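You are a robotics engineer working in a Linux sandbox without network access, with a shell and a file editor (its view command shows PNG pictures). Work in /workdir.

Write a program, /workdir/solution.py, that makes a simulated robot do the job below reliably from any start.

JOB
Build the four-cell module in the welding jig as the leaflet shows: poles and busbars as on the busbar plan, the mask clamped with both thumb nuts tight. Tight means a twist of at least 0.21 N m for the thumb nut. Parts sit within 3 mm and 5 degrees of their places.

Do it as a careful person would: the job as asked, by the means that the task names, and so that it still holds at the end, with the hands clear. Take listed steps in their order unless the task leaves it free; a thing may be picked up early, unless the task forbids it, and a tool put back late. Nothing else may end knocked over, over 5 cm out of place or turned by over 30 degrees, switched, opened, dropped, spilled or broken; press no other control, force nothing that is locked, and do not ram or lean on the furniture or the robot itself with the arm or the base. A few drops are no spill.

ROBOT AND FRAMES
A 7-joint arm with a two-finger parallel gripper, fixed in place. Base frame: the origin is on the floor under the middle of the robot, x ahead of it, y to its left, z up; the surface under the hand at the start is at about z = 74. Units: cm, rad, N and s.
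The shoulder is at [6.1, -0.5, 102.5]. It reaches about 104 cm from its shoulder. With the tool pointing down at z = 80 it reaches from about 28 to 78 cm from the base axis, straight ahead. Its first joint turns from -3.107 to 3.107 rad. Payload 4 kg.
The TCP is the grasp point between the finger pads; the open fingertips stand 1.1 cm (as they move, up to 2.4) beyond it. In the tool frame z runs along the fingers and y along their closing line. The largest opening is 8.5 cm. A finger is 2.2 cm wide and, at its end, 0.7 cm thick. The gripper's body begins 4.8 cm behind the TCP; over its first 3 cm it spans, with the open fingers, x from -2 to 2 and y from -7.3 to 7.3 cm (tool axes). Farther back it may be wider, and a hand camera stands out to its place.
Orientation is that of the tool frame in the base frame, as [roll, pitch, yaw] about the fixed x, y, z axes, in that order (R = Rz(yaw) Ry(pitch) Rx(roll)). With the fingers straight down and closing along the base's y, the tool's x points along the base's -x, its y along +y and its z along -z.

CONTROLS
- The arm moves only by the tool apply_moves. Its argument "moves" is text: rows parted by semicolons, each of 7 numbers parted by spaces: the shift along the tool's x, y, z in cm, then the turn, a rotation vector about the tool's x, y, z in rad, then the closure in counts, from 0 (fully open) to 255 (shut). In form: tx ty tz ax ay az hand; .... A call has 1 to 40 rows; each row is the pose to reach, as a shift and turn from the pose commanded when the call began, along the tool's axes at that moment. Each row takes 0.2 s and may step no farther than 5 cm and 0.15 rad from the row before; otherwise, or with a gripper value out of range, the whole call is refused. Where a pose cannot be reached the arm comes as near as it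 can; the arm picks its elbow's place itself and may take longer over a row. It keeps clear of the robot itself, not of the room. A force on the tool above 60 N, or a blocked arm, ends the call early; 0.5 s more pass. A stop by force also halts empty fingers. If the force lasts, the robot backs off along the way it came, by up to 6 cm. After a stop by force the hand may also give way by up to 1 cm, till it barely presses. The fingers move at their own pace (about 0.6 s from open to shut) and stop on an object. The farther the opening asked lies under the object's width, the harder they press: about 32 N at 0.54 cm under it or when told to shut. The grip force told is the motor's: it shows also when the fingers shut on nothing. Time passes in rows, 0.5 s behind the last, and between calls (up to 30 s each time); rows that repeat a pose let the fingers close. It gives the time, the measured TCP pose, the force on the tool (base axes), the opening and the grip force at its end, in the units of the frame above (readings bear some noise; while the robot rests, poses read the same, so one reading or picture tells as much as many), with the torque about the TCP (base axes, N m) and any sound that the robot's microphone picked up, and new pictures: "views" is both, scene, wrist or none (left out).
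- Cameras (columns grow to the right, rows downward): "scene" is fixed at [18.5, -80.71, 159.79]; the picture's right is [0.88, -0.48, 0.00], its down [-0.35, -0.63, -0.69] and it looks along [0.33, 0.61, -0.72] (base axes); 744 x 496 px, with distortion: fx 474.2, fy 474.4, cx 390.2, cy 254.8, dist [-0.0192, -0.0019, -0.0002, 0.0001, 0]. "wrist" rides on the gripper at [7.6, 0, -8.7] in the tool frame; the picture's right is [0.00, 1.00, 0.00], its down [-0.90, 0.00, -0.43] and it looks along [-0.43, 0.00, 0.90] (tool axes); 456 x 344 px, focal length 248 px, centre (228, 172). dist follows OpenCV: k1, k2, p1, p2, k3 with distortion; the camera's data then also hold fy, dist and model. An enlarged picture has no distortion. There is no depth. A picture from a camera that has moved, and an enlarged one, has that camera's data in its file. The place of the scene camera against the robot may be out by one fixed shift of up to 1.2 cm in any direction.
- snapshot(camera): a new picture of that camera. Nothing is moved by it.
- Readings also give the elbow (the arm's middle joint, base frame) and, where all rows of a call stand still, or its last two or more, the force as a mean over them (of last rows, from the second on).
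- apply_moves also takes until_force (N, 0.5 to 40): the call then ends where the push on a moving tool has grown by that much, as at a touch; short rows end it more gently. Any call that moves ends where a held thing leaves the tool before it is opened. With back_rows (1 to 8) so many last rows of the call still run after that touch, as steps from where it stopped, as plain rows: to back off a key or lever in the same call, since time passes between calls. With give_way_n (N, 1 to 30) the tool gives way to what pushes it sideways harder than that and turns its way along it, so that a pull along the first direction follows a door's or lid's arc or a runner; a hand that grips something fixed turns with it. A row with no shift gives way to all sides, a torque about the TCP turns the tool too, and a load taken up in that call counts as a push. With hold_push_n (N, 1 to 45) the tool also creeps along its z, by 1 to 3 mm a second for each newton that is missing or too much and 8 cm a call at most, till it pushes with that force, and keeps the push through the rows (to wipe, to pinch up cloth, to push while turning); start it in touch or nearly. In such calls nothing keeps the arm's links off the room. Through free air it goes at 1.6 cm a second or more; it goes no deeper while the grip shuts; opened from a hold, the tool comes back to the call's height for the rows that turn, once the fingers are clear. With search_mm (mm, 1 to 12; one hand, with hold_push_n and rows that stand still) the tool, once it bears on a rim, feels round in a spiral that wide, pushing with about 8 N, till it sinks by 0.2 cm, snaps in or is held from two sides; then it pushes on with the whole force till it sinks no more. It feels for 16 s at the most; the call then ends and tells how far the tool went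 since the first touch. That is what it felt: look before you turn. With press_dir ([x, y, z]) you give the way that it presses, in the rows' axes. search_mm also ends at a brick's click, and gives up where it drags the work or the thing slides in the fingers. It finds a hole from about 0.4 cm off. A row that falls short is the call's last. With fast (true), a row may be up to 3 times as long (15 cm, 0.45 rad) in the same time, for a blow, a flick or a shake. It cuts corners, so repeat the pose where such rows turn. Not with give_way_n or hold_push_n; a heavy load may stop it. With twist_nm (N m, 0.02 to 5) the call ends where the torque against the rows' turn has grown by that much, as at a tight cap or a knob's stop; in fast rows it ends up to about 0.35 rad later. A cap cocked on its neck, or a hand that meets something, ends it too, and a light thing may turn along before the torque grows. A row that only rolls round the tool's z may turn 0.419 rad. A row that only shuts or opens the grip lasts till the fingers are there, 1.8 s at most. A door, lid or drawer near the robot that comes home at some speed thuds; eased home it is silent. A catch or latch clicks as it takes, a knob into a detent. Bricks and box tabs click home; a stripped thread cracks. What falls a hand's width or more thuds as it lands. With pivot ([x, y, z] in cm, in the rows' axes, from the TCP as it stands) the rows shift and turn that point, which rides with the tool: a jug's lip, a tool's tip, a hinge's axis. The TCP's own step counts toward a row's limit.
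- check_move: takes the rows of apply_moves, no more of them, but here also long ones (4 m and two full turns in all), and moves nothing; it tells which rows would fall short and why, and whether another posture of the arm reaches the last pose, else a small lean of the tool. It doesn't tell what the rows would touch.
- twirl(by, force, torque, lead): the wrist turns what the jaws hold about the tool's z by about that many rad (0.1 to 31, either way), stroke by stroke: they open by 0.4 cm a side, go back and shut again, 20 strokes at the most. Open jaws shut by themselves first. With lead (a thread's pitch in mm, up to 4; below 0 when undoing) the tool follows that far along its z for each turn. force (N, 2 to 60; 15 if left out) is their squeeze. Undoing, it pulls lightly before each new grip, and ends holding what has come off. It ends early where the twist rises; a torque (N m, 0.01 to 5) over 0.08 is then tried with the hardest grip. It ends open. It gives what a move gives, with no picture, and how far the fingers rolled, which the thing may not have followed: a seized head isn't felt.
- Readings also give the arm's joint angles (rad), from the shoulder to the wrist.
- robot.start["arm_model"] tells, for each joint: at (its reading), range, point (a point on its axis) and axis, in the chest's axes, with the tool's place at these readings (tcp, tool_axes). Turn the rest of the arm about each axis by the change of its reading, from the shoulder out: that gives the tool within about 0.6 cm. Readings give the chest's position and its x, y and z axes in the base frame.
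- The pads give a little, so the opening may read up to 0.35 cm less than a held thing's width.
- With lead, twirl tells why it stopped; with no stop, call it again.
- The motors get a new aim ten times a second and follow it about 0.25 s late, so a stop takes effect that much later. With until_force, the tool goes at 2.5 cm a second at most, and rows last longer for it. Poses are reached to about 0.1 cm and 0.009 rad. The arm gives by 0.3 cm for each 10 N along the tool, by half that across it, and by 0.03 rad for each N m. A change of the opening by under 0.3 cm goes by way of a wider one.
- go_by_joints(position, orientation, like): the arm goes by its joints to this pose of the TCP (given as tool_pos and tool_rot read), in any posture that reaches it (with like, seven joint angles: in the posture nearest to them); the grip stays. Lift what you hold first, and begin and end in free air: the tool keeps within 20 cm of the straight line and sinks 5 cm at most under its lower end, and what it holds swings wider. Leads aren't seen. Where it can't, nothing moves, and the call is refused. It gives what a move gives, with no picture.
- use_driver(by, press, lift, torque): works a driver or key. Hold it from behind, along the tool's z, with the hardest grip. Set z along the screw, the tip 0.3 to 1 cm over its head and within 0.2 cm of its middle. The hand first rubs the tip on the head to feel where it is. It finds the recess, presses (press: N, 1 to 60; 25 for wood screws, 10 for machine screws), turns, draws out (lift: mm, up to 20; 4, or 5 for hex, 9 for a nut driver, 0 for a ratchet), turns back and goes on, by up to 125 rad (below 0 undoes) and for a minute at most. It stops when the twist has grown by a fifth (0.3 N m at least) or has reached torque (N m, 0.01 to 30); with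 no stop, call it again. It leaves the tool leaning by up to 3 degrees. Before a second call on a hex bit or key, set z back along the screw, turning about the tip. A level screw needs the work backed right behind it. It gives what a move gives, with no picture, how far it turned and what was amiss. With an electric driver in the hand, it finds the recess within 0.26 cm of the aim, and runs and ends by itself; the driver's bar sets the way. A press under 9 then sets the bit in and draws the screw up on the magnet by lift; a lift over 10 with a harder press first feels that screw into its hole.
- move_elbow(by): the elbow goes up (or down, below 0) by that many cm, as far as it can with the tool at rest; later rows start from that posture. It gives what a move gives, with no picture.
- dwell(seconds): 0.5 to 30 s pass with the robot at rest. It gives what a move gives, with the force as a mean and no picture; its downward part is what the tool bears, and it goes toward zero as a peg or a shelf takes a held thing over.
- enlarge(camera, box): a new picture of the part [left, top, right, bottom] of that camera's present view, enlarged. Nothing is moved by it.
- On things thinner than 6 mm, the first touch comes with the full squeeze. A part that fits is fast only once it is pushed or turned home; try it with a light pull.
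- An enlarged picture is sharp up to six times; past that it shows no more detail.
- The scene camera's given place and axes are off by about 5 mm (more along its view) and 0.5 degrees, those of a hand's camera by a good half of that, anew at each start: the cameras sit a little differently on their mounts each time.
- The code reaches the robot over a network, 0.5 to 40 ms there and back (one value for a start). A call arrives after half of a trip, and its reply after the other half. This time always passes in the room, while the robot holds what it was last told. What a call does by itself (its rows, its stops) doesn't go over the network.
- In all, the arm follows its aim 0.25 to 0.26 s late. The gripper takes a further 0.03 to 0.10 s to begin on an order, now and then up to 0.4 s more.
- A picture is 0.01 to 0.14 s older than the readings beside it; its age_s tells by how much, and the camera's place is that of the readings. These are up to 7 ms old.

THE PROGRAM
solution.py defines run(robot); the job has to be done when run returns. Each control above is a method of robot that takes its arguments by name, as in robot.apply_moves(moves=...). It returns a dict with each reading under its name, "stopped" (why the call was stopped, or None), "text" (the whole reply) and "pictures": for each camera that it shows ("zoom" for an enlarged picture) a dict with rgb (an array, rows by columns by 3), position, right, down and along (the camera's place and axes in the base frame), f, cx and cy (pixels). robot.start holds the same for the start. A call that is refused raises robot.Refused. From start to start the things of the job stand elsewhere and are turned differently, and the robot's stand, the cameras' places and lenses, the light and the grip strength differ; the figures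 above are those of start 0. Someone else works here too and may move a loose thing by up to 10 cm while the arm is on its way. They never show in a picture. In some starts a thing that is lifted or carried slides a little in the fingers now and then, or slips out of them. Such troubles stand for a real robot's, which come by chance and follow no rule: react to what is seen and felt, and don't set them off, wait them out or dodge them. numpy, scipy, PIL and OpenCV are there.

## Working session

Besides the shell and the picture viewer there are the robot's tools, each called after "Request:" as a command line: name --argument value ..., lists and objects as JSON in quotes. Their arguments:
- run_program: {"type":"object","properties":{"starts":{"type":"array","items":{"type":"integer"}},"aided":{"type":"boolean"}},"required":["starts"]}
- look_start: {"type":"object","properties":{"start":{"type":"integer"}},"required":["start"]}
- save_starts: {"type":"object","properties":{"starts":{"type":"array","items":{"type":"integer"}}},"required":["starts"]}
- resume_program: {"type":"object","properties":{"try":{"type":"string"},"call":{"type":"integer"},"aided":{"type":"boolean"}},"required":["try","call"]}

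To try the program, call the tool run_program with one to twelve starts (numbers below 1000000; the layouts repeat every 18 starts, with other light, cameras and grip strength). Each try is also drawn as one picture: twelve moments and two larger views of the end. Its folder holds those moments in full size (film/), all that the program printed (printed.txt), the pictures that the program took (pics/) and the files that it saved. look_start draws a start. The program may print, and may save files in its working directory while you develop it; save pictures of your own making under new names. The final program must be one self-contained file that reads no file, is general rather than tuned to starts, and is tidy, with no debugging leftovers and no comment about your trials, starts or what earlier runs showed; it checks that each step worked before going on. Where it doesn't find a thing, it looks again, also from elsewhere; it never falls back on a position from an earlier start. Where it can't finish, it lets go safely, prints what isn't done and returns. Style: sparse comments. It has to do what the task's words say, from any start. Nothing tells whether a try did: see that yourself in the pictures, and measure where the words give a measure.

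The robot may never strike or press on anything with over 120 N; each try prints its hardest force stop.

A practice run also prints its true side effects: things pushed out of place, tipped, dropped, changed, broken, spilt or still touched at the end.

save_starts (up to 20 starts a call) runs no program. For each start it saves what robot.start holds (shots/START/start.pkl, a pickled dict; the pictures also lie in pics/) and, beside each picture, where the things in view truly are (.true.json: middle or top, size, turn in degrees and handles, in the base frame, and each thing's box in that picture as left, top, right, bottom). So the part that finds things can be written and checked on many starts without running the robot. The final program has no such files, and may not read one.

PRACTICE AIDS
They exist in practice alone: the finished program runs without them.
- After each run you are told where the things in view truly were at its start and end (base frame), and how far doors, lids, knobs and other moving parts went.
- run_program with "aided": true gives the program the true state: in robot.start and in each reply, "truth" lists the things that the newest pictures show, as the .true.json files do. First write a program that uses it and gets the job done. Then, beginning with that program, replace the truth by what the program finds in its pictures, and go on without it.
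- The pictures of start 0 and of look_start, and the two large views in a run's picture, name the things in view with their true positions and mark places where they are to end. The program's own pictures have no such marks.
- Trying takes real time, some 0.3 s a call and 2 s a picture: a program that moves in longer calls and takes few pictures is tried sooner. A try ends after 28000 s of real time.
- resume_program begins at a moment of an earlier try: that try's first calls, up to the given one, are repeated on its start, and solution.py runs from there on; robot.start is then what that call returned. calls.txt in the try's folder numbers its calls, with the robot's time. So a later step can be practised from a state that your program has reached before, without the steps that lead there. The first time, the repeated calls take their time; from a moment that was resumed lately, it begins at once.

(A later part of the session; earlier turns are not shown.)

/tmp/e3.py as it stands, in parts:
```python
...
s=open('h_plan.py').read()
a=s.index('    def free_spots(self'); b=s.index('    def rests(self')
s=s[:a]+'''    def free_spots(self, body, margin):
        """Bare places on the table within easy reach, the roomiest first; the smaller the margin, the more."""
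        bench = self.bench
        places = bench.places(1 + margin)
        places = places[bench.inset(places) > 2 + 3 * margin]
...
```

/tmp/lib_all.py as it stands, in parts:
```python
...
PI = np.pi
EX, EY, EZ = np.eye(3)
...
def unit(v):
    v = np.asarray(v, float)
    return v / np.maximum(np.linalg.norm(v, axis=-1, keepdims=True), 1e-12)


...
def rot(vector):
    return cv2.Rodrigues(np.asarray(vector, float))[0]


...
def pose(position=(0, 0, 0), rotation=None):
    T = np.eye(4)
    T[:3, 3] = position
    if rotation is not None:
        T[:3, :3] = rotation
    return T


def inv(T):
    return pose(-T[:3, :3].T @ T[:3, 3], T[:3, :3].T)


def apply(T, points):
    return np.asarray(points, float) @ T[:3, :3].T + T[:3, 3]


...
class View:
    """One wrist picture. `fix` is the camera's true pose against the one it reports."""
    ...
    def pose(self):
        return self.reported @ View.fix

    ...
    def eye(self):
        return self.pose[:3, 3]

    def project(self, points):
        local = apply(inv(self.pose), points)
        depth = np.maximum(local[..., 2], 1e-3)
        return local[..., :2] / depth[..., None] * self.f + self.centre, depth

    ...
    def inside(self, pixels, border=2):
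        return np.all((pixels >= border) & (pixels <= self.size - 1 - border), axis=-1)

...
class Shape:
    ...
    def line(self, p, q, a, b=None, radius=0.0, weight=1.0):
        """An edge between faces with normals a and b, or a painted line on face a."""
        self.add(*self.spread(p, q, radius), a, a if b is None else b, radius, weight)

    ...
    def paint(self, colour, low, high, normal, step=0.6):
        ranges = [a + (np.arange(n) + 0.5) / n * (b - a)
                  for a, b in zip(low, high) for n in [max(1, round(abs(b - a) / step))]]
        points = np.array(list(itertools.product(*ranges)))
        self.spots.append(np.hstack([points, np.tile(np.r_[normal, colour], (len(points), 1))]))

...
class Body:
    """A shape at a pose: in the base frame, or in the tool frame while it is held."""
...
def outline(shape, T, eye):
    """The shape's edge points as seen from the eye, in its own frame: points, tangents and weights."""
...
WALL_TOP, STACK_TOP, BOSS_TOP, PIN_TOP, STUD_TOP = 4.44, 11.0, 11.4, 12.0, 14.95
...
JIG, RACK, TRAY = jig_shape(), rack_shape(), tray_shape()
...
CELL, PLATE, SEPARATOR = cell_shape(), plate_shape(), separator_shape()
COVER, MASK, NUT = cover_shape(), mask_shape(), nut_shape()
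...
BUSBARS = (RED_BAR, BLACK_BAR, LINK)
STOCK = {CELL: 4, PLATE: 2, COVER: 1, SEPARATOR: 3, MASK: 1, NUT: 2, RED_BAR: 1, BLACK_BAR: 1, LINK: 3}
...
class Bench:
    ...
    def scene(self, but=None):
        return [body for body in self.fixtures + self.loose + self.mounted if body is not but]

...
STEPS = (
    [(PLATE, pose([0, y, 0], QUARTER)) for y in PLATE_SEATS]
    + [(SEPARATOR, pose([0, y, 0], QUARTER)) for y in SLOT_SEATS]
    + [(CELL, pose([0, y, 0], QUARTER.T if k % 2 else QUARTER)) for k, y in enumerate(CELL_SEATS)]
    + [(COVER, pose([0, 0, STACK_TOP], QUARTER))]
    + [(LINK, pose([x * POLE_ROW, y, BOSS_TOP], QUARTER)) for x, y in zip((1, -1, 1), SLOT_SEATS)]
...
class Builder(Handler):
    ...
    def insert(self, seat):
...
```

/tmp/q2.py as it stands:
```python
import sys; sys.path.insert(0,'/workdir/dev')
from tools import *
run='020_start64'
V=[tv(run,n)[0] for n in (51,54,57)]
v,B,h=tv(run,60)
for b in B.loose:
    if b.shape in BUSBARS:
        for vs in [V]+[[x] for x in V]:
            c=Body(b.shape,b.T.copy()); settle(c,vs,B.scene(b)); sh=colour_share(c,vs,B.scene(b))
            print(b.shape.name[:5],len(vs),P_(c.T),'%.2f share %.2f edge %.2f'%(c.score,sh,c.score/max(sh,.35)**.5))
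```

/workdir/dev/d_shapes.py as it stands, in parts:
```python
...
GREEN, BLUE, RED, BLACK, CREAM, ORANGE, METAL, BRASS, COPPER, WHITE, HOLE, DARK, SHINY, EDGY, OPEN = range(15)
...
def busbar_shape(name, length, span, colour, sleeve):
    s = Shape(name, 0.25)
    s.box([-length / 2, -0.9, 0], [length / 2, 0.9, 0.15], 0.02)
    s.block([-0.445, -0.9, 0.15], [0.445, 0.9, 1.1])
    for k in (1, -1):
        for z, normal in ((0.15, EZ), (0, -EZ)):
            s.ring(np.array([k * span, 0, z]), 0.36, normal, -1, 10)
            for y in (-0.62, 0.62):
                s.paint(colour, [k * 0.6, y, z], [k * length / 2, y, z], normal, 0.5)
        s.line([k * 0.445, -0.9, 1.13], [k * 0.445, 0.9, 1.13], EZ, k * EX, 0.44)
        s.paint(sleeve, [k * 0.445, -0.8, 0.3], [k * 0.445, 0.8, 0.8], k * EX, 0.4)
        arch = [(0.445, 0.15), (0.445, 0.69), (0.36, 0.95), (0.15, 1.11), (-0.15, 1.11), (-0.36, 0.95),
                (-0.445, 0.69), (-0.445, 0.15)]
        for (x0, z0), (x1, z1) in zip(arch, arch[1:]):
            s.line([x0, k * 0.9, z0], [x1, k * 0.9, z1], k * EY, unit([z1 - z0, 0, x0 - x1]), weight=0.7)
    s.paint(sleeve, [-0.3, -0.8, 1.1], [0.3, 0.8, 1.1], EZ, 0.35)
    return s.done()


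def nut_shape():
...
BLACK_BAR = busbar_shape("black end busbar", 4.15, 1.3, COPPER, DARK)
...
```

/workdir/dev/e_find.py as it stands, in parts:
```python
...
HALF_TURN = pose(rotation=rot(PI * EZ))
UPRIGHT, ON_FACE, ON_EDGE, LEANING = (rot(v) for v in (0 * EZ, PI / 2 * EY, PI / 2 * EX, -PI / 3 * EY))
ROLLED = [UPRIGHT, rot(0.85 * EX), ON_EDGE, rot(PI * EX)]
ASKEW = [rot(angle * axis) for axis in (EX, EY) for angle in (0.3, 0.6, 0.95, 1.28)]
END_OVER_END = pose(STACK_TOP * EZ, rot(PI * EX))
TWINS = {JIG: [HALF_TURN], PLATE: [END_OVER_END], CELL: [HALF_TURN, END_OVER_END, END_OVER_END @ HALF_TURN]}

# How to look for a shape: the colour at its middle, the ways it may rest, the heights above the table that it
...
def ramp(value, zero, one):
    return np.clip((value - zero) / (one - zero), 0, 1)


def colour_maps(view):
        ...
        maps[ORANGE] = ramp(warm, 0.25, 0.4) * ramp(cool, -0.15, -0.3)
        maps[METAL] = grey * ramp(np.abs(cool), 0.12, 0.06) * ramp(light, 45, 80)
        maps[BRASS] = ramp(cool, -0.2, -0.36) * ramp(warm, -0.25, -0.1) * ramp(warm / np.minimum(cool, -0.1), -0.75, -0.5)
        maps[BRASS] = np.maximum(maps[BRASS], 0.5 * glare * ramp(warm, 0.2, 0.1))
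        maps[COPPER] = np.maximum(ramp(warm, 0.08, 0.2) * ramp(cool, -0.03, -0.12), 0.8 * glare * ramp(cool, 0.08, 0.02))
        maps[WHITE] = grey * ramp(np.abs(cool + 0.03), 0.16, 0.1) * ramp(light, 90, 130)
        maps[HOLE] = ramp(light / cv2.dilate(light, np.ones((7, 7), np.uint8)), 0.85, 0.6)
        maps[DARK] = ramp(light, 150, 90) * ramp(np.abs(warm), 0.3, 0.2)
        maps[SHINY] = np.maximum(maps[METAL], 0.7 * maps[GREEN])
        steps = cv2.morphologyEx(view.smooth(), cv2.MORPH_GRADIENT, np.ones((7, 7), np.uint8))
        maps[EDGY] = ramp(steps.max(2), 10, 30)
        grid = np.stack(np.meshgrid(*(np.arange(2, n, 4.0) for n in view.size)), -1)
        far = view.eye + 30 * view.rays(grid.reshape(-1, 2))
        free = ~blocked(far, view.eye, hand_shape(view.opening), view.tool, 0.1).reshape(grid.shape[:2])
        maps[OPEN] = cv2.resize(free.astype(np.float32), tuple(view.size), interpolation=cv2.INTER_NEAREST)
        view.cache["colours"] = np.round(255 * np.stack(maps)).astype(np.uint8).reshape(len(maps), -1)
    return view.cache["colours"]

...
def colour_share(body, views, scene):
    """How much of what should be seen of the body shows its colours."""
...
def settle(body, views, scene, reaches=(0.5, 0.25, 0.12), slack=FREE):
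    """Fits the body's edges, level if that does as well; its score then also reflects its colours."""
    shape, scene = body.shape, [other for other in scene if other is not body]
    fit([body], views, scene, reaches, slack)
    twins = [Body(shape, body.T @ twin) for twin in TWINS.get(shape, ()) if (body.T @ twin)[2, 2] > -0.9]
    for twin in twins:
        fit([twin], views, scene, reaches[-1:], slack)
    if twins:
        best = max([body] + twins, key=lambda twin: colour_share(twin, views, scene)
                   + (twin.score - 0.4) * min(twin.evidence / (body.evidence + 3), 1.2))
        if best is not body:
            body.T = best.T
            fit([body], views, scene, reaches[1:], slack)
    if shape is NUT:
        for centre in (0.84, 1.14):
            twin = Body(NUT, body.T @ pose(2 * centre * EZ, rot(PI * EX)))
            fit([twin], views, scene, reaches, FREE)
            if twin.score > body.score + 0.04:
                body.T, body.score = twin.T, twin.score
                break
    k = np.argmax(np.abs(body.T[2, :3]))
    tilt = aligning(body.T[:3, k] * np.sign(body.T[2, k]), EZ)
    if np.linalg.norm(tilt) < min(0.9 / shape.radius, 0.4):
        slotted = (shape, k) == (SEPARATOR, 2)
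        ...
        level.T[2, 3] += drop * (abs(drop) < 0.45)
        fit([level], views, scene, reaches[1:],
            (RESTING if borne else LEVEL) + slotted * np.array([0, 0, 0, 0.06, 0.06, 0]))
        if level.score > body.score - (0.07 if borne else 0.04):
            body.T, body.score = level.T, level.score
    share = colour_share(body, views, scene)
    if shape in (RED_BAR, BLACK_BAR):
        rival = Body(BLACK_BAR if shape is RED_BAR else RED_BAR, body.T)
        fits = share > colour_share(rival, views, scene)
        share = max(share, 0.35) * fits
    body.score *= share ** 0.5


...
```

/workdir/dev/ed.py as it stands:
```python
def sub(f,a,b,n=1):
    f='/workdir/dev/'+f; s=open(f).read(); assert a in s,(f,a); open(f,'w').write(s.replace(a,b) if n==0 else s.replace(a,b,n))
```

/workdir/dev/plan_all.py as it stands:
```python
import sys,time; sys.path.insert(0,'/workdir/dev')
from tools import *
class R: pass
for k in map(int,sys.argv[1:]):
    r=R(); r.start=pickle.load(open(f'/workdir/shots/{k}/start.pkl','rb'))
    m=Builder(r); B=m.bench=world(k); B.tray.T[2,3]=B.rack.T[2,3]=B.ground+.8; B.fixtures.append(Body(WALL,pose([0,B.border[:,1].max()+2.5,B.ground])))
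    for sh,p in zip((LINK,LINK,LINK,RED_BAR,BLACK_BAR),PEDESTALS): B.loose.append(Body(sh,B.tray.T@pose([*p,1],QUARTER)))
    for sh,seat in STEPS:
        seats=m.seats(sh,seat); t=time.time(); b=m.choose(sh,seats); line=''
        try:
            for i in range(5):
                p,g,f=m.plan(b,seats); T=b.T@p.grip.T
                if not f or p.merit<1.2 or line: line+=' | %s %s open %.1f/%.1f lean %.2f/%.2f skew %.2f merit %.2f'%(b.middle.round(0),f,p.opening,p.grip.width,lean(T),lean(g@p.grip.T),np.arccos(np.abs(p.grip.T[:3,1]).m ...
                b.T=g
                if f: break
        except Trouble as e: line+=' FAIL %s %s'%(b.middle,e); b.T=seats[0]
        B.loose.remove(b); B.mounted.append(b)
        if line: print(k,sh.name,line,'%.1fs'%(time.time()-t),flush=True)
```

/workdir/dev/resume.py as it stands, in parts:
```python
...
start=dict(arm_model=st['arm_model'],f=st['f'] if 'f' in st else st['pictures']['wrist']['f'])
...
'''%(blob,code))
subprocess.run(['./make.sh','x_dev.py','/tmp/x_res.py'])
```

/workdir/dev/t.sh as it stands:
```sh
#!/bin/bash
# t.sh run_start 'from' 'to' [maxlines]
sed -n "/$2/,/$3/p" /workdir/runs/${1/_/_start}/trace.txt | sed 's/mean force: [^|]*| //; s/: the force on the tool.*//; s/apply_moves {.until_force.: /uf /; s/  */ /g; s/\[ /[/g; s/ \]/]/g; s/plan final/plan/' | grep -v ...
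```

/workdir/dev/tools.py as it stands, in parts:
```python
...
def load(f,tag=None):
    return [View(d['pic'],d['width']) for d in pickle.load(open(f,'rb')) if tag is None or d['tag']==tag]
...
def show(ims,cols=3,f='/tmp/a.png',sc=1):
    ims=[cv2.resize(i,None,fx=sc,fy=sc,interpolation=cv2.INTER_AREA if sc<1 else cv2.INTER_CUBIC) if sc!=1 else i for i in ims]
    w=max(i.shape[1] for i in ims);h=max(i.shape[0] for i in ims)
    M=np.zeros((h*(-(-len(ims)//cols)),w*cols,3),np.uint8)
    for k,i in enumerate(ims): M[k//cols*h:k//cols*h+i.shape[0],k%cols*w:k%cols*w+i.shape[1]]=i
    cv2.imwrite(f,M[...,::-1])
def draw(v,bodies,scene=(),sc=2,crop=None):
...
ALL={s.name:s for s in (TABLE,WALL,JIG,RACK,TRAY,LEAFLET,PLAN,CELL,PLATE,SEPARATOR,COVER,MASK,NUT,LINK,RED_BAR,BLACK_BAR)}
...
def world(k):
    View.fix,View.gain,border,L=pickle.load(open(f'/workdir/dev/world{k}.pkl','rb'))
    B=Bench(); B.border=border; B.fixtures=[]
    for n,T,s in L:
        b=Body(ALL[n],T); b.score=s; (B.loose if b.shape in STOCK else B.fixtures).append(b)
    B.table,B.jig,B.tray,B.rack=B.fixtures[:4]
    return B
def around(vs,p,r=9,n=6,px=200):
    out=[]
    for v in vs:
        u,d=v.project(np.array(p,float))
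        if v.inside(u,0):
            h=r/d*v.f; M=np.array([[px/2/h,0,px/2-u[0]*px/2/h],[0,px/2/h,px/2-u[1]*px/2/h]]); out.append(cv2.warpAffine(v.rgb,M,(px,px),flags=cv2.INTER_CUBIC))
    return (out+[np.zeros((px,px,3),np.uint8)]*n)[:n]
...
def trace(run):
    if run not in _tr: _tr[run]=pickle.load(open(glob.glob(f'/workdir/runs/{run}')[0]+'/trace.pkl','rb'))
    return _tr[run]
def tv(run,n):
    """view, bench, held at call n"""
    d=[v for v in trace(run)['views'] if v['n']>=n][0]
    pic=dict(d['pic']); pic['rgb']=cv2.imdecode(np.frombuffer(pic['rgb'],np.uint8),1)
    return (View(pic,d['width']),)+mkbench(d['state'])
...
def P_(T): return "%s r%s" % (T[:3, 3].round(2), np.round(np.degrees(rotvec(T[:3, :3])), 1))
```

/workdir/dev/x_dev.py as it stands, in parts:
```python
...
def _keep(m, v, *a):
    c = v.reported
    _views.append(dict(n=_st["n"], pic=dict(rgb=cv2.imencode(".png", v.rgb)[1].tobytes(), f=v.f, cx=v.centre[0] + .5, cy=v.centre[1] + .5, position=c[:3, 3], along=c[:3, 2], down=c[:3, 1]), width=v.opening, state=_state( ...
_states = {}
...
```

View /tmp/a.png

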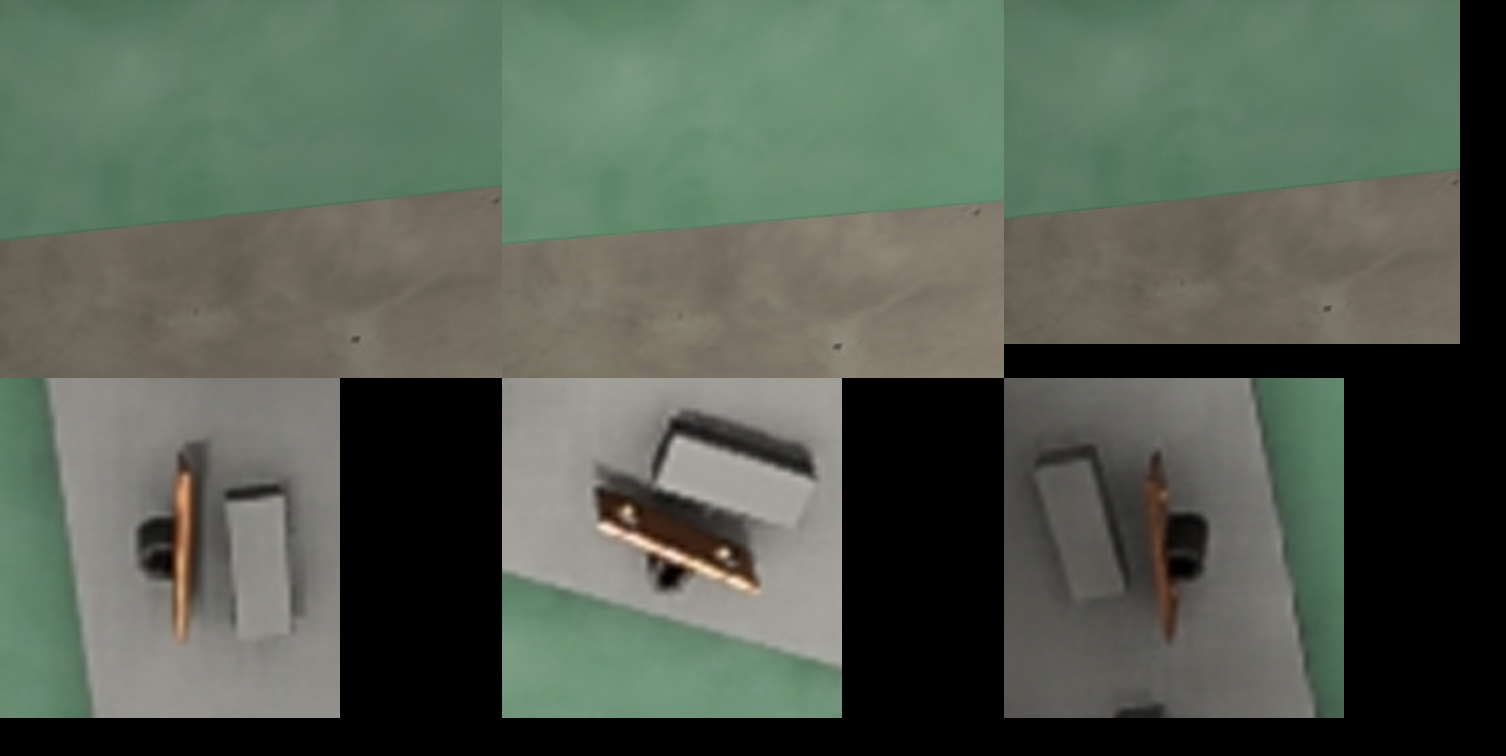

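```bash
cd /workdir/dev; python -c "
import cv2
im=cv2.imread('../runs/021_start73/film.png'); print(im.shape)
h,w=im.shape[:2]
cv2.imwrite('/tmp/a.png',im[int(h*.33):])
"; python - <<'E'
import json
for d in json.load(open('/workdir/shots/1/pics/000_scene.true.json')) if isinstance(json.load(open('/workdir/shots/1/pics/000_scene.true.json')),list) else json.load(open('/workdir/shots/1/pics/000_scene.true.json'))['things']:
    if 'mask' in str(d): print(d)
E
sed -n 625,645p ../runs/021_start73/calls.txt
```

```text
(1000, 1280, 3)
{'name': 'welding mask', 'centre': [72.3, -40.9, 75.6], 'size': [24.4, 5.4, 1.9], 'yaw': 72.0, 'tilt': 8, 'foot_top_z': [73.7, 77.4], 'box': [473, 277, 541, 371]}
625 992.8 s dwell
626 992.8 s enlarge
627 996.1 s apply_moves
628 997.7 s apply_moves
629 999.4 s apply_moves
630 1003.1 s apply_moves
631 1004.9 s apply_moves
632 1007.0 s apply_moves
633 1008.0 s dwell
634 1008.0 s snapshot
635 1010.8 s apply_moves
636 1011.8 s dwell
637 1011.8 s snapshot
638 1016.2 s apply_moves
639 1017.2 s dwell
640 1017.2 s snapshot
641 1020.0 s apply_moves
642 1021.0 s dwell
643 1021.0 s snapshot
644 1051.5 s apply_moves
645 1052.5 s dwell
```

View /tmp/a.png

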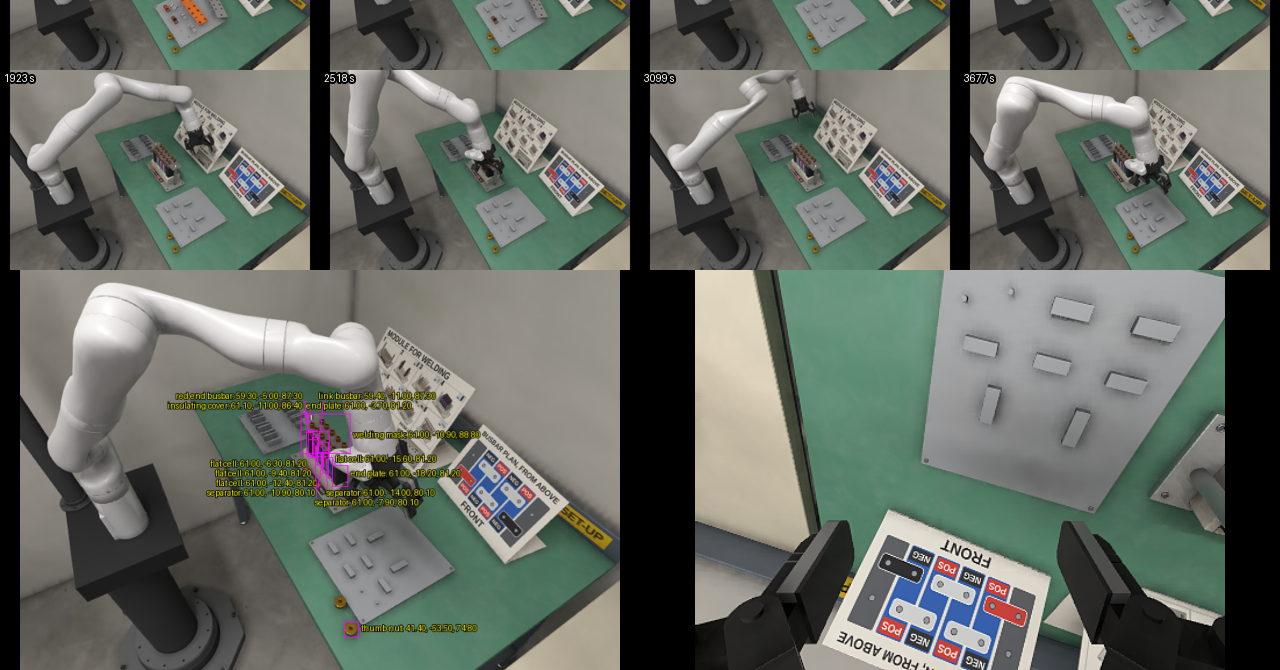

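```bash
cd /workdir/dev; export OMP_NUM_THREADS=1; cat > /tmp/e1.py <<'E'
import sys; sys.path.insert(0,'/workdir/dev')
from ed import sub
sub('d_shapes.py','''        for (x0, z0), (x1, z1) in zip(arch, arch[1:]):
            s.line([x0, k * 0.9, z0], [x1, k * 0.9, z1], k * EY, unit([z1 - z0, 0, x0 - x1]), weight=0.7)
''','''        for (x0, z0), (x1, z1) in zip(arch, arch[1:]):
            s.line([x0, k * 0.9, z0], [x1, k * 0.9, z1], k * EY, unit([z1 - z0, 0, x0 - x1]), weight=0.7)
            rim = [0.4 * (x0 + x1), k * 0.9, 0.46 * (z0 + z1)]
            s.paint(sleeve, rim, rim, k * EY)
        s.paint(colour, [-length / 2, k * 0.9, 0.075], [length / 2, k * 0.9, 0.075], k * EY, 0.4)
''')
sub('e_find.py','''        maps[SHINY] = np.maximum(maps[METAL], 0.7 * maps[GREEN])
''','''        maps[SHINY] = ramp(warm, 0.18, 0.1) * ramp(np.abs(cool + 0.06), 0.2, 0.13) * (1 - 0.3 * maps[GREEN])
''')
sub('e_find.py','''        fits = share > colour_share(rival, views, scene)
        share = max(share, 0.35) * fits
''','''        share = max(share, 0.35) * (share >= colour_share(rival, views, scene))
''')
sub('x_dev.py','cv2.imencode(".png", v.rgb)[1].tobytes()','cv2.imencode(".jpg", v.rgb, [cv2.IMWRITE_JPEG_QUALITY, 97, cv2.IMWRITE_JPEG_SAMPLING_FACTOR, cv2.IMWRITE_JPEG_SAMPLING_FACTOR_444])[1].tobytes()')
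E
python -c "import cv2; print(cv2.__version__, cv2.IMWRITE_JPEG_SAMPLING_FACTOR_444)"; python /tmp/e1.py; python /tmp/q2.py; cat > /tmp/q4.py <<'E'
import sys; sys.path.insert(0,'/workdir/dev')
from tools import *
run='020_start64'
V=[tv(run,n)[0] for n in (588,591,594,597)]
v,B,h=tv(run,597)
b=[b for b in B.loose if b.shape is BLACK_BAR][0]; ims=[]
for vs in [V]+[[x] for x in V]:
    c=Body(b.shape,b.T.copy()); settle(c,vs,B.scene(b)); sh=colour_share(c,vs,B.scene(b))
    print(b.shape.name[:5],len(vs),P_(c.T),'%.2f share %.2f edge %.2f'%(c.score,sh,c.score/max(sh,.35)**.5), len(cv2.imencode(".jpg", vs[0].rgb, [cv2.IMWRITE_JPEG_QUALITY, 97, cv2.IMWRITE_JPEG_SAMPLING_FACTOR, cv2.IMWRITE_JPEG_SAMPLING_FACTOR_444])[1]))
    if len(vs)>1: c0=c
for x in V+[tv(run,n)[0] for n in (51,54)]:
    im=draw(x,[c0],B.scene(b),6); u=(x.project(c0.middle)[0]*6).astype(int); ims.append(im[max(u[1]-200,0):u[1]+200,max(u[0]-200,0):u[0]+200])
show(ims,3)
E
python /tmp/q4.py
```

```text
4.12.0 1118481
red e 3 [ 48.51 -28.97  75.78] r[  0.  -0. -90.] 0.74 share 0.89 edge 0.78
red e 1 [ 48.5  -28.98  75.78] r[ -0.   -0.  -90.3] 0.74 share 0.93 edge 0.77
red e 1 [ 48.45 -28.82  75.32] r[  3.4   2.7 -90.2] 0.76 share 0.80 edge 0.85
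red e 1 [ 48.31 -28.96  75.18] r[  0.   -0.  -90.1] 0.70 share 0.78 edge 0.80
black 3 [ 46.59 -35.73  75.68] r[72.2 64.6 64.6] 0.51 share 0.71 edge 0.61
black 1 [ 46.6  -36.02  76.08] r[72.1 64.7 64.7] 0.48 share 0.82 edge 0.53
black 1 [ 46.6  -35.71  75.68] r[72.  64.8 64.8] 0.50 share 0.64 edge 0.62
black 1 [ 46.49 -35.79  74.88] r[72.1 64.7 64.7] 0.51 share 0.77 edge 0.59
link  3 [ 53.51 -43.96  75.78] r[ 0. -0. 90.] 0.80 share 0.97 edge 0.81
link  1 [ 53.64 -43.97  75.18] r[ 0.  0. 90.] 0.84 share 0.92 edge 0.88
link  1 [ 53.53 -44.1   75.18] r[-0.   0.  89.9] 0.84 share 0.89 edge 0.89
link  1 [ 53.43 -44.28  75.18] r[-0.   0.  89.9] 0.77 share 0.88 edge 0.82
link  3 [ 53.69 -36.38  75.78] r[-0.   0.  85.7] 0.80 share 0.97 edge 0.81
link  1 [ 53.83 -36.23  75.18] r[ 0.  -0.  85.5] 0.77 share 0.91 edge 0.81
link  1 [ 53.7  -36.38  75.78] r[-0.   0.  85.7] 0.85 share 0.91 edge 0.89
link  1 [ 53.62 -36.52  75.18] r[-0.   0.  85.5] 0.74 share 0.90 edge 0.78
link  3 [ 51.65 -29.56  75.68] r[ 68.8 -70.  -70. ] 0.67 share 0.97 edge 0.68
link  1 [ 51.66 -29.41  75.68] r[ 69.  -69.8 -69.8] 0.54 share 0.93 edge 0.56
link  1 [ 51.65 -29.56  75.68] r[ 68.8 -70.  -70. ] 0.66 share 0.91 edge 0.69
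link  1 [ 51.36 -29.52  75.2 ] r[ 61.1 -60.8 -76.4] 0.82 share 0.90 edge 0.86
black 4 [ 46.63 -35.73  75.68] r[72.  64.9 64.9] 0.47 share 0.79 edge 0.53 56962
black 1 [ 46.55 -35.77  75.55] r[80.8 66.8 67.3] 0.51 share 0.74 edge 0.60 56962
black 1 [ 46.59 -35.75  75.51] r[77.4 70.  60.4] 0.58 share 0.82 edge 0.64 58819
black 1 [ 46.65 -35.68  75.68] r[71.9 65.  65. ] 0.45 share 0.85 edge 0.49 69593
black 1 [ 46.42 -35.71  76.08] r[71.7 65.4 65.4] 0.49 share 0.70 edge 0.59 68818
```

View /tmp/a.png

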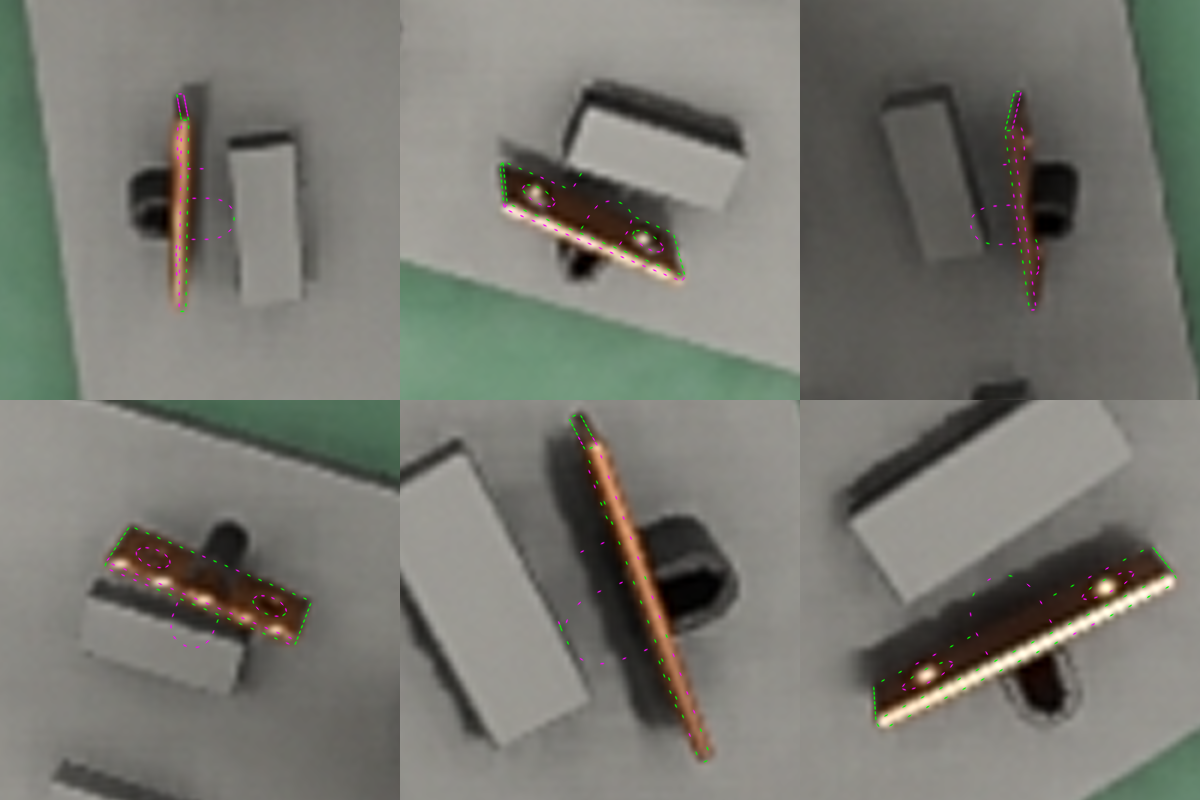

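```bash
cd /workdir/dev; export OMP_NUM_THREADS=1; cat > /tmp/e2.py <<'E'
import sys; sys.path.insert(0,'/workdir/dev')
from ed import sub
sub('e_find.py','''END_OVER_END = pose(STACK_TOP * EZ, rot(PI * EX))
TWINS = {JIG: [HALF_TURN], PLATE: [END_OVER_END], CELL: [HALF_TURN, END_OVER_END, END_OVER_END @ HALF_TURN]}
''','''END_OVER_END = pose(STACK_TOP * EZ, INVERTED)

# The other poses in which a shape shows nearly the same outline.
TWINS = {JIG: [HALF_TURN], PLATE: [END_OVER_END], CELL: [HALF_TURN, END_OVER_END, END_OVER_END @ HALF_TURN],
         MASK: [pose(3.2 * EZ, INVERTED)], **{shape: [pose(0.15 * EZ, INVERTED)] for shape in BUSBARS}}
''')
sub('e_find.py','''UPRIGHT, ON_FACE, ON_EDGE, LEANING = (rot(v) for v in (0 * EZ, PI / 2 * EY, PI / 2 * EX, -PI / 3 * EY))
ROLLED = [UPRIGHT, rot(0.85 * EX), ON_EDGE, rot(PI * EX)]
''','''UPRIGHT, ON_FACE, ON_EDGE, INVERTED, LEANING = (rot(PI * v) for v in (0 * EZ, EY / 2, EX / 2, EX, -EY / 3))
ROLLED = [UPRIGHT, rot(0.85 * EX), ON_EDGE, INVERTED]
''')
sub('e_find.py','''    twins = [Body(shape, body.T @ twin) for twin in TWINS.get(shape, ()) if (body.T @ twin)[2, 2] > -0.9]
''','''    twins = [Body(shape, body.T @ twin) for twin in TWINS.get(shape, ())]
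    twins = [twin for twin in twins if twin.T[2, 2] > -0.9 or shape is MASK]
''')
sub('e_find.py','pose(2 * centre * EZ, rot(PI * EX))','pose(2 * centre * EZ, INVERTED)')
E
python /tmp/e2.py; python /tmp/q2.py | sed -n '5,8p;17,20p'; python /tmp/q4.py
cat > fake.py <<'E'
"""fake.py RUN CALL NSTEPS : a trace.pkl from trace.txt's stock list, with so many steps mounted"""
import sys,re; sys.path.insert(0,'/workdir/dev')
from tools import *
run,call,done=sys.argv[1],int(sys.argv[2]),int(sys.argv[3])
k=int(run.split('start')[1])%18
B=world(k); gain=View.gain
L=open(f'/workdir/runs/{run}/trace.txt').read().split('\n'); i=[i for i,l in enumerate(L) if ' fix [' in l][0]
def PT(l):
    a,b=re.findall(r'\[([^\]]*)\]',l)[:2]; return pose(np.array(a.split(),float),rot(np.radians(np.array(b.split(),float))))
fix=PT(L[i]); fx=[];lo=[]
for l in L[i+1:]:
    if 'STEP' in l: break
    n=re.search(r'#\d+\s+([a-z ]+) \[',l).group(1); (lo if ALL[n] in STOCK else fx).append((n,PT(l),False,.7,0))
mo=[(s.name,fx[1][1]@T,False,.7,0) for s,T in STEPS[:done]]
for m in mo: lo.pop([j for j,x in enumerate(lo) if x[0]==m[0]][0])
st=pickle.load(open(f'/workdir/shots/{k}/start.pkl','rb'))
pickle.dump(dict(views=[],states={call:dict(fix=fix,gain=gain,border=B.border,fixtures=fx,loose=lo,mounted=mo,held=None,aim=np.eye(4),grip=0)},start=dict(arm_model=st['arm_model'],f=st['pictures']['wrist']['f'])),open(f'/workdir/runs/{run}/trace.pkl','wb'))
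print([x[0] for x in lo])
E
python fake.py 021_start73 631 15; python resume.py 021_73 631 '
B.loose[:]=[b for b in B.loose if b.shape is not MASK]
v=m.picture(); m.robot.start["pictures"]["wrist"]["f"]=v.f
c=np.array([46.55,-11.9,75.])
st=[(-2.2, (0.3, 0)), (-0.8, (0, 0.25)), (0.8, (0, -0.25)), (2.2, (0.1, 0))]
vs=m.look_round(c+3*EZ,30,st,[(),(c,13),(c,4)]); balance(vs[::3]); m.picture()
top=apply(B.jig.T,11.5*EZ)
m.look_round(top,23,[(2.0,(0,0)),(1.0,(0,0)),(0,(0,0)),(-1.0,(0,0)),(-2.0,(0,0))],[(top,9.5)])
'
```

```text
black 3 [ 46.75 -35.73  74.88] r[-72.2 -64.5  64.5] 0.52 share 0.79 edge 0.58
black 1 [ 46.7  -35.68  74.88] r[-71.8 -65.2  65.2] 0.59 share 0.90 edge 0.62
black 1 [ 46.6  -35.71  75.68] r[72.  64.8 64.8] 0.50 share 0.64 edge 0.62
black 1 [ 46.49 -35.79  74.88] r[72.1 64.7 64.7] 0.51 share 0.77 edge 0.59
link  3 [ 51.65 -29.56  75.68] r[ 68.8 -70.  -70. ] 0.67 share 0.97 edge 0.68
link  1 [ 51.51 -29.43  75.68] r[-69.   69.7 -69.7] 0.50 share 0.93 edge 0.52
link  1 [ 51.65 -29.56  75.68] r[ 68.8 -70.  -70. ] 0.66 share 0.91 edge 0.69
link  1 [ 51.36 -29.52  75.2 ] r[ 61.1 -60.8 -76.4] 0.82 share 0.90 edge 0.86
black 4 [ 46.79 -35.74  75.68] r[-72.  -64.9  64.9] 0.50 share 0.82 edge 0.55 56962
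black 1 [ 46.55 -35.77  75.55] r[80.8 66.8 67.3] 0.51 share 0.74 edge 0.60 56962
black 1 [ 46.59 -35.75  75.51] r[77.4 70.  60.4] 0.58 share 0.82 edge 0.64 58819
black 1 [ 46.96 -35.39  74.88] r[-71.9 -65.   65. ] 0.48 share 0.82 edge 0.53 69593
black 1 [ 46.31 -35.67  76.68] r[-70.5 -67.4  67.4] 0.53 share 0.75 edge 0.61 68818
['mask', 'thumb nut', 'thumb nut']
2407 ../solution.py
state of call 631
```

View /tmp/a.png

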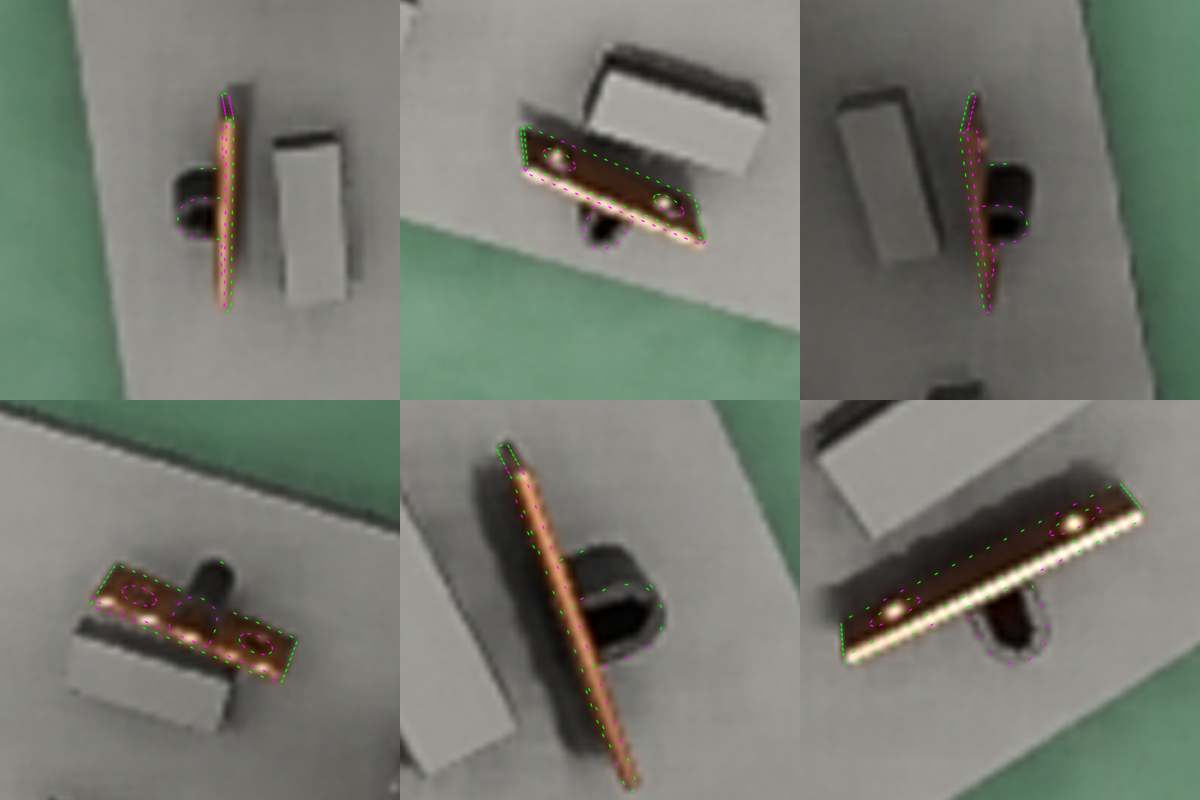

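Request:
resume_program --try "021_start73" --call 631

```text
start 73: the program ran to its end; ended at 1041 s after 37 calls; force stops 0; side effects: none; picture: runs/022_start73/film.png
truly, at the start (base frame, cm): flat cell middle [44.3, -6.1, 80.0], turned -13.0 degrees; flat cell middle [40.7, 24.3, 80.0], turned 162.0 degrees; flat cell middle [75.4, -3.3, 80.0], turned 39.0 degrees; flat cell middle [56.2, 8.9, 80.8], turned -17.0 degrees; end plate middle [62.3, 37.4, 80.0], turned -137.0 degrees; end plate middle [78.7, 14.9, 80.0], turned -5.0 degrees; separator middle [64.5, 17.7, 79.7], turned -90.0 degrees; separator middle [64.5, 13.9, 79.7], turned -90.0 degrees; separator middle [64.5, 10.1, 79.7], turned -90.0 degrees; insulating cover middle [59.5, -41.5, 76.0], turned -90.0 degrees; link busbar middle [51.8, -33.9, 75.8], turned -90.0 degrees; link busbar middle [53.5, -41.5, 76.4], turned -90.0 degrees; link busbar middle [53.5, -49.0, 76.4], turned -90.0 degrees; red end busbar middle [48.5, -34.0, 76.4], turned -90.0 degrees; black end busbar middle [48.5, -41.5, 76.4], turned -90.0 degrees; welding mask middle [72.3, -40.9, 75.6], turned 72.0 degrees
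truly, at the end (base frame, cm): flat cell middle [61.0, -6.3, 81.2], turned -90.0 degrees; flat cell middle [61.0, -9.4, 81.2], turned 90.0 degrees; flat cell middle [61.0, -15.5, 81.2], turned 90.0 degrees; flat cell middle [61.0, -12.5, 81.2], turned -90.0 degrees; end plate middle [61.0, -3.7, 81.2], turned 90.0 degrees; end plate middle [61.0, -18.2, 81.2], turned 90.0 degrees; separator middle [61.0, -14.0, 80.1], turned -90.0 degrees; separator middle [61.0, -11.0, 80.1], turned -90.0 degrees; separator middle [61.0, -7.9, 80.1], turned -90.0 degrees; insulating cover middle [60.9, -10.9, 86.4], turned 90.0 degrees; link busbar middle [46.7, -20.1, 74.6], turned 145.0 degrees; link busbar middle [62.6, -7.8, 87.3], turned -89.0 degrees; link busbar middle [60.0, -11.1, 87.3], turned 70.0 degrees; red end busbar middle [58.7, -4.7, 87.6], turned 90.0 degrees; black end busbar middle [58.7, -16.5, 87.6], turned 90.0 degrees; welding mask middle [73.0, -40.7, 75.5], turned 71.0 degrees
```

```bash
cd /workdir/runs; for r in 01[4-9]* 02[01]*; do awk -v r=$r '/ take /{t=$0; sub(/.*take /,"",t); sub(/ r\[.*/,"",t)} /plan final/{p=$0; sub(/.*plan final/,"",p); sub(/ to .*/,"",p)} /set_down *$|hover *$/{ if (p!="") {split(p,a," "); m=a[length(a)]; if (m<0.9) print r, t, p; } } /slipped out/{print r, "   SLIP", t, p}' $r/trace.txt 2>/dev/null; done | sed 's/  */ /g' | cut -c1-150
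```

```text
015_start13 SLIP the thumb nut slipped out of the fingers True open 4.9/2.7 run 2.6 lean 0.00/0.00 spin -1.69 merit 3.07
015_start2 SLIP end plate[27.49 13.99 73.96] True open 8.4/6.2 run 5.6 lean 0.00/0.00 spin -0.83 merit 2.51
017_start15 thumb nut[ 58.73 -27.11 73.54] False open 4.2/2.7 run 2.3 lean 0.20/0.20 spin -1.01 merit 0.68
018_start42 SLIP cell[36.95 27.43 73.88] True open 7.6/5.4 run 5.6 lean 0.02/0.00 spin 1.07 merit 2.54
018_start42 SLIP cell[47.05 37.17 75.33] False open 7.6/5.4 run 3.8 lean 0.01/0.00 spin 0.16 merit 2.57
020_start55 SLIP end plate[62.26 37.43 74. ] True open 8.4/6.2 run 5.6 lean 0.00/0.00 spin 0.17 merit 2.63
020_start55 SLIP the end plate slipped out of the fingers False open 8.4/6.2 run 4.1 lean 0.20/0.20 spin 1.28 merit 2.42
020_start55 SLIP cell[40.6 24.29 74. ] True open 7.6/5.4 run 5.6 lean 0.00/0.00 spin -0.91 merit 2.56
020_start59 SLIP end plate[58.71 37.86 74. ] True open 8.4/6.2 run 5.6 lean 0.01/0.00 spin -0.80 merit 2.57
020_start59 SLIP cell[41.49 39.48 74.01] True open 7.6/5.4 run 5.6 lean 0.00/0.00 spin -2.02 merit 2.45
020_start59 SLIP link busbar[ 48.45 -34. 75.8 ] True open 4.0/1.8 run 2.2 lean 0.00/0.00 spin -0.90 merit 1.77
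020_start60 SLIP cell[41.43 44.51 73.98] True open 7.6/5.4 run 5.6 lean 0.00/0.00 spin 1.09 merit 2.54
020_start60 SLIP cell[40.71 42.71 76.38] False open 4.9/2.7 run 5.6 lean 0.20/0.20 spin -0.44 merit 2.62
020_start60 link busbar[68.93 5.13 74.88] False open 6.2/4.7 run 2.4 lean 0.79/0.79 spin -2.36 merit 0.88
020_start64 SLIP cell[46.57 44.48 73.99] True open 7.6/5.4 run 5.6 lean 0.00/0.00 spin 1.14 merit 2.54
021_start73 mask[ 72.06 -40.77 74.52] False open 7.6/5.4 run 5.7 lean 0.65/0.65 spin 1.27 merit -0.14
021_start73 SLIP mask[ 72.06 -40.77 74.52] False open 7.6/5.4 run 5.7 lean 0.65/0.65 spin 1.27 merit -0.14
```

```bash
cd /workdir/runs; for r in 01[5-9]* 02[01]*; do grep -A3 " take mask" $r/trace.txt | grep "plan final" | head -2 | tail -1 | sed "s/.*plan final/$r/; s/ to .*//"; done | sort -t t -k3 | cut -c1-110; cd ../dev; export OMP_NUM_THREADS=1; (python plan_all.py 0 1 2 3 4 5 6 7 8 > /tmp/p1.txt 2>&1 &  python plan_all.py 9 10 11 12 13 14 15 16 17 > /tmp/p2.txt 2>&1; wait); cat /tmp/p1.txt /tmp/p2.txt | grep -E "mask|cover|skew 0\.[1-9]|FAIL" | grep -v "nut" | sed 's/  */ /g' | cut -c1-200
```

```text
015_start0 True open 6.9/5.4 run 2.3 lean 0.00/0.00 spin -1.26 merit 1.82
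015_start13 True open 7.6/5.4 run 2.3 lean 0.00/0.00 spin -0.69 merit 1.88
015_start15 False open 7.6/5.4 run 5.7 lean 0.41/0.48 spin -1.33 merit 1.21
018_start36 True open 6.9/5.4 run 2.3 lean 0.00/0.00 spin -1.26 merit 1.82
018_start37 False open 7.6/5.4 run 5.3 lean 0.28/0.33 spin -1.49 merit 1.55
018_start38 True open 7.6/5.4 run 4.5 lean 0.19/0.20 spin -0.36 merit 2.58
018_start44 True open 7.6/5.4 run 2.3 lean 0.01/0.00 spin -1.55 merit 1.79
018_start45 True open 7.6/5.4 run 2.3 lean 0.11/0.00 spin -1.54 merit 1.78
018_start47 True open 7.6/5.4 run 2.3 lean 0.00/0.00 spin -1.21 merit 1.47
020_start57 True open 7.6/5.4 run 2.3 lean 0.00/0.00 spin -0.89 merit 1.68
020_start58 True open 7.6/5.4 run 2.3 lean 0.00/0.00 spin -0.78 merit 1.87
020_start59 False open 7.6/5.4 run 5.7 lean 0.81/0.79 spin -1.45 merit 1.79
020_start60 True open 7.6/5.4 run 2.3 lean 0.00/0.00 spin -1.19 merit 1.83
020_start61 True open 7.6/5.4 run 2.3 lean 0.00/0.00 spin -0.90 merit 1.86
020_start66 True open 7.6/5.4 run 2.3 lean 0.00/0.00 spin -1.02 merit 1.85
020_start67 True open 7.6/5.4 run 2.3 lean 0.00/0.00 spin -0.69 merit 1.88
020_start70 True open 7.6/5.4 run 2.3 lean 0.00/0.00 spin -1.09 merit 1.84
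020_start71 True open 7.6/5.4 run 2.3 lean 0.12/0.00 spin -0.54 merit 1.88
021_start73 False open 7.6/5.4 run 5.7 lean 0.65/0.65 spin 1.27 merit -0.14
1 mask | [ 72. -41. 76.] False open 7.6/5.4 lean 0.28/0.33 skew 0.27 merit 0.26 | [ 44. -14. 75.] True open 7.6/5.4 lean 0.00/0.00 skew 0.00 merit 1.83 1.8s
9 mask | [ 69. -25. 75.] False open 7.6/5.4 lean 0.14/0.00 skew 0.00 merit 1.98 | [68. -6. 75.] True open 7.6/5.4 lean 0.00/0.00 skew 0.00 merit 1.80 3.7s
15 mask | [ 68. -51. 75.] False open 7.6/5.4 lean 0.40/0.48 skew 0.27 merit 1.21 | [ 72. -14. 75.] True open 7.6/5.4 lean 0.00/0.00 skew 0.00 merit 1.81 1.5s
```

```bash
cd /workdir/dev; export OMP_NUM_THREADS=1; W=120 ./t.sh 020_59 'STEP 15' 'STEP 16' 30 | grep -E "confirm|hold" | head -8; cat > /tmp/q5.py <<'E'
import sys; sys.path.insert(0,'/workdir/dev')
from tools import *
best=[]
for run in ('020_start59','020_start55','020_start71','020_start64'):
    t=trace(run)
    for d in t['views']:
        L=[x for x in d['state']['loose'] if x[0]=='mask']
        if not L: continue
        v,B,h=tv(run,d['n']); T=L[0][1]; e=apply(inv(T),v.eye); u,dep=v.project(T[:3,3])
        if v.inside(u,10): best.append((abs(e[1])/e[2]*min(v.f/dep,12),run,d['n'],T[:3,3]))
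best.sort(key=lambda x:-x[0]); ims=[]
for s,run,n,p in best[:4]:
    print(s,run,n); ims+=around([tv(run,n)[0]],p,9,1,350)
im=cv2.imread('/workdir/runs/021_start73/film.png')[...,::-1]; ims.append(cv2.resize(im[725:805,315:395],(350,350),interpolation=cv2.INTER_CUBIC)); ims.append(cv2.resize(im[465:515,140:190],(350,350),interpolation=cv2.INTER_CUBIC))
show(ims,3)
E
python /tmp/q5.py
```

```text
1278.2 #742 confirm mask True [67.04 -44.22 74.52] r[11.5 10.8 86.5] 0.84
1284.6 #746 confirm mask True [67.07 -44.21 74.56] r[11.7 10.9 86.5] 0.87
1284.6 #746 confirm mask True [67.06 -44.21 74.56] r[11.5 10.7 86.5] 0.85
1300.2 #752 hold [-1.58 0.02 3.65] pitch 49.5 0.93 jig [-14.48 -0.49 2.17] up [0.15 4.52] yaw -90.2 w 5.43 F [0.8 0.3 -3
1317.0 #759 confirm mask True [41.43 -11.6 74.] r[-0. -0. -90.] 0.93
1322.7 #763 confirm mask True [41.43 -11.62 73.99] r[-0. -0. -90.] 0.88
1322.7 #763 confirm mask True [41.43 -11.61 73.99] r[-0. -0. -90.] 0.92
1332.5 #769 hold [0.24 0.01 3.08] pitch -11.3 0.94 jig [-0.1 0.06 17.14] up [-0.1 -0.04] yaw -90.0 w 5.4 F [-0.4 0.7 -2.Traceback (most recent call last):
  File "/tmp/q5.py", line 5, in <module>
    t=trace(run)
  File "/workdir/dev/tools.py", line 94, in trace
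    if run not in _tr: _tr[run]=pickle.load(open(glob.glob(f'/workdir/runs/{run}')[0]+'/trace.pkl','rb'))
                                            ~~~~^^^^^^^^^^^^^^^^^^^^^^^^^^^^^^^^^^^^^^^^^^^^^^^^^^^^^^^^
FileNotFoundError: [Errno 2] No such file or directory: '/workdir/runs/020_start59/trace.pkl'
```

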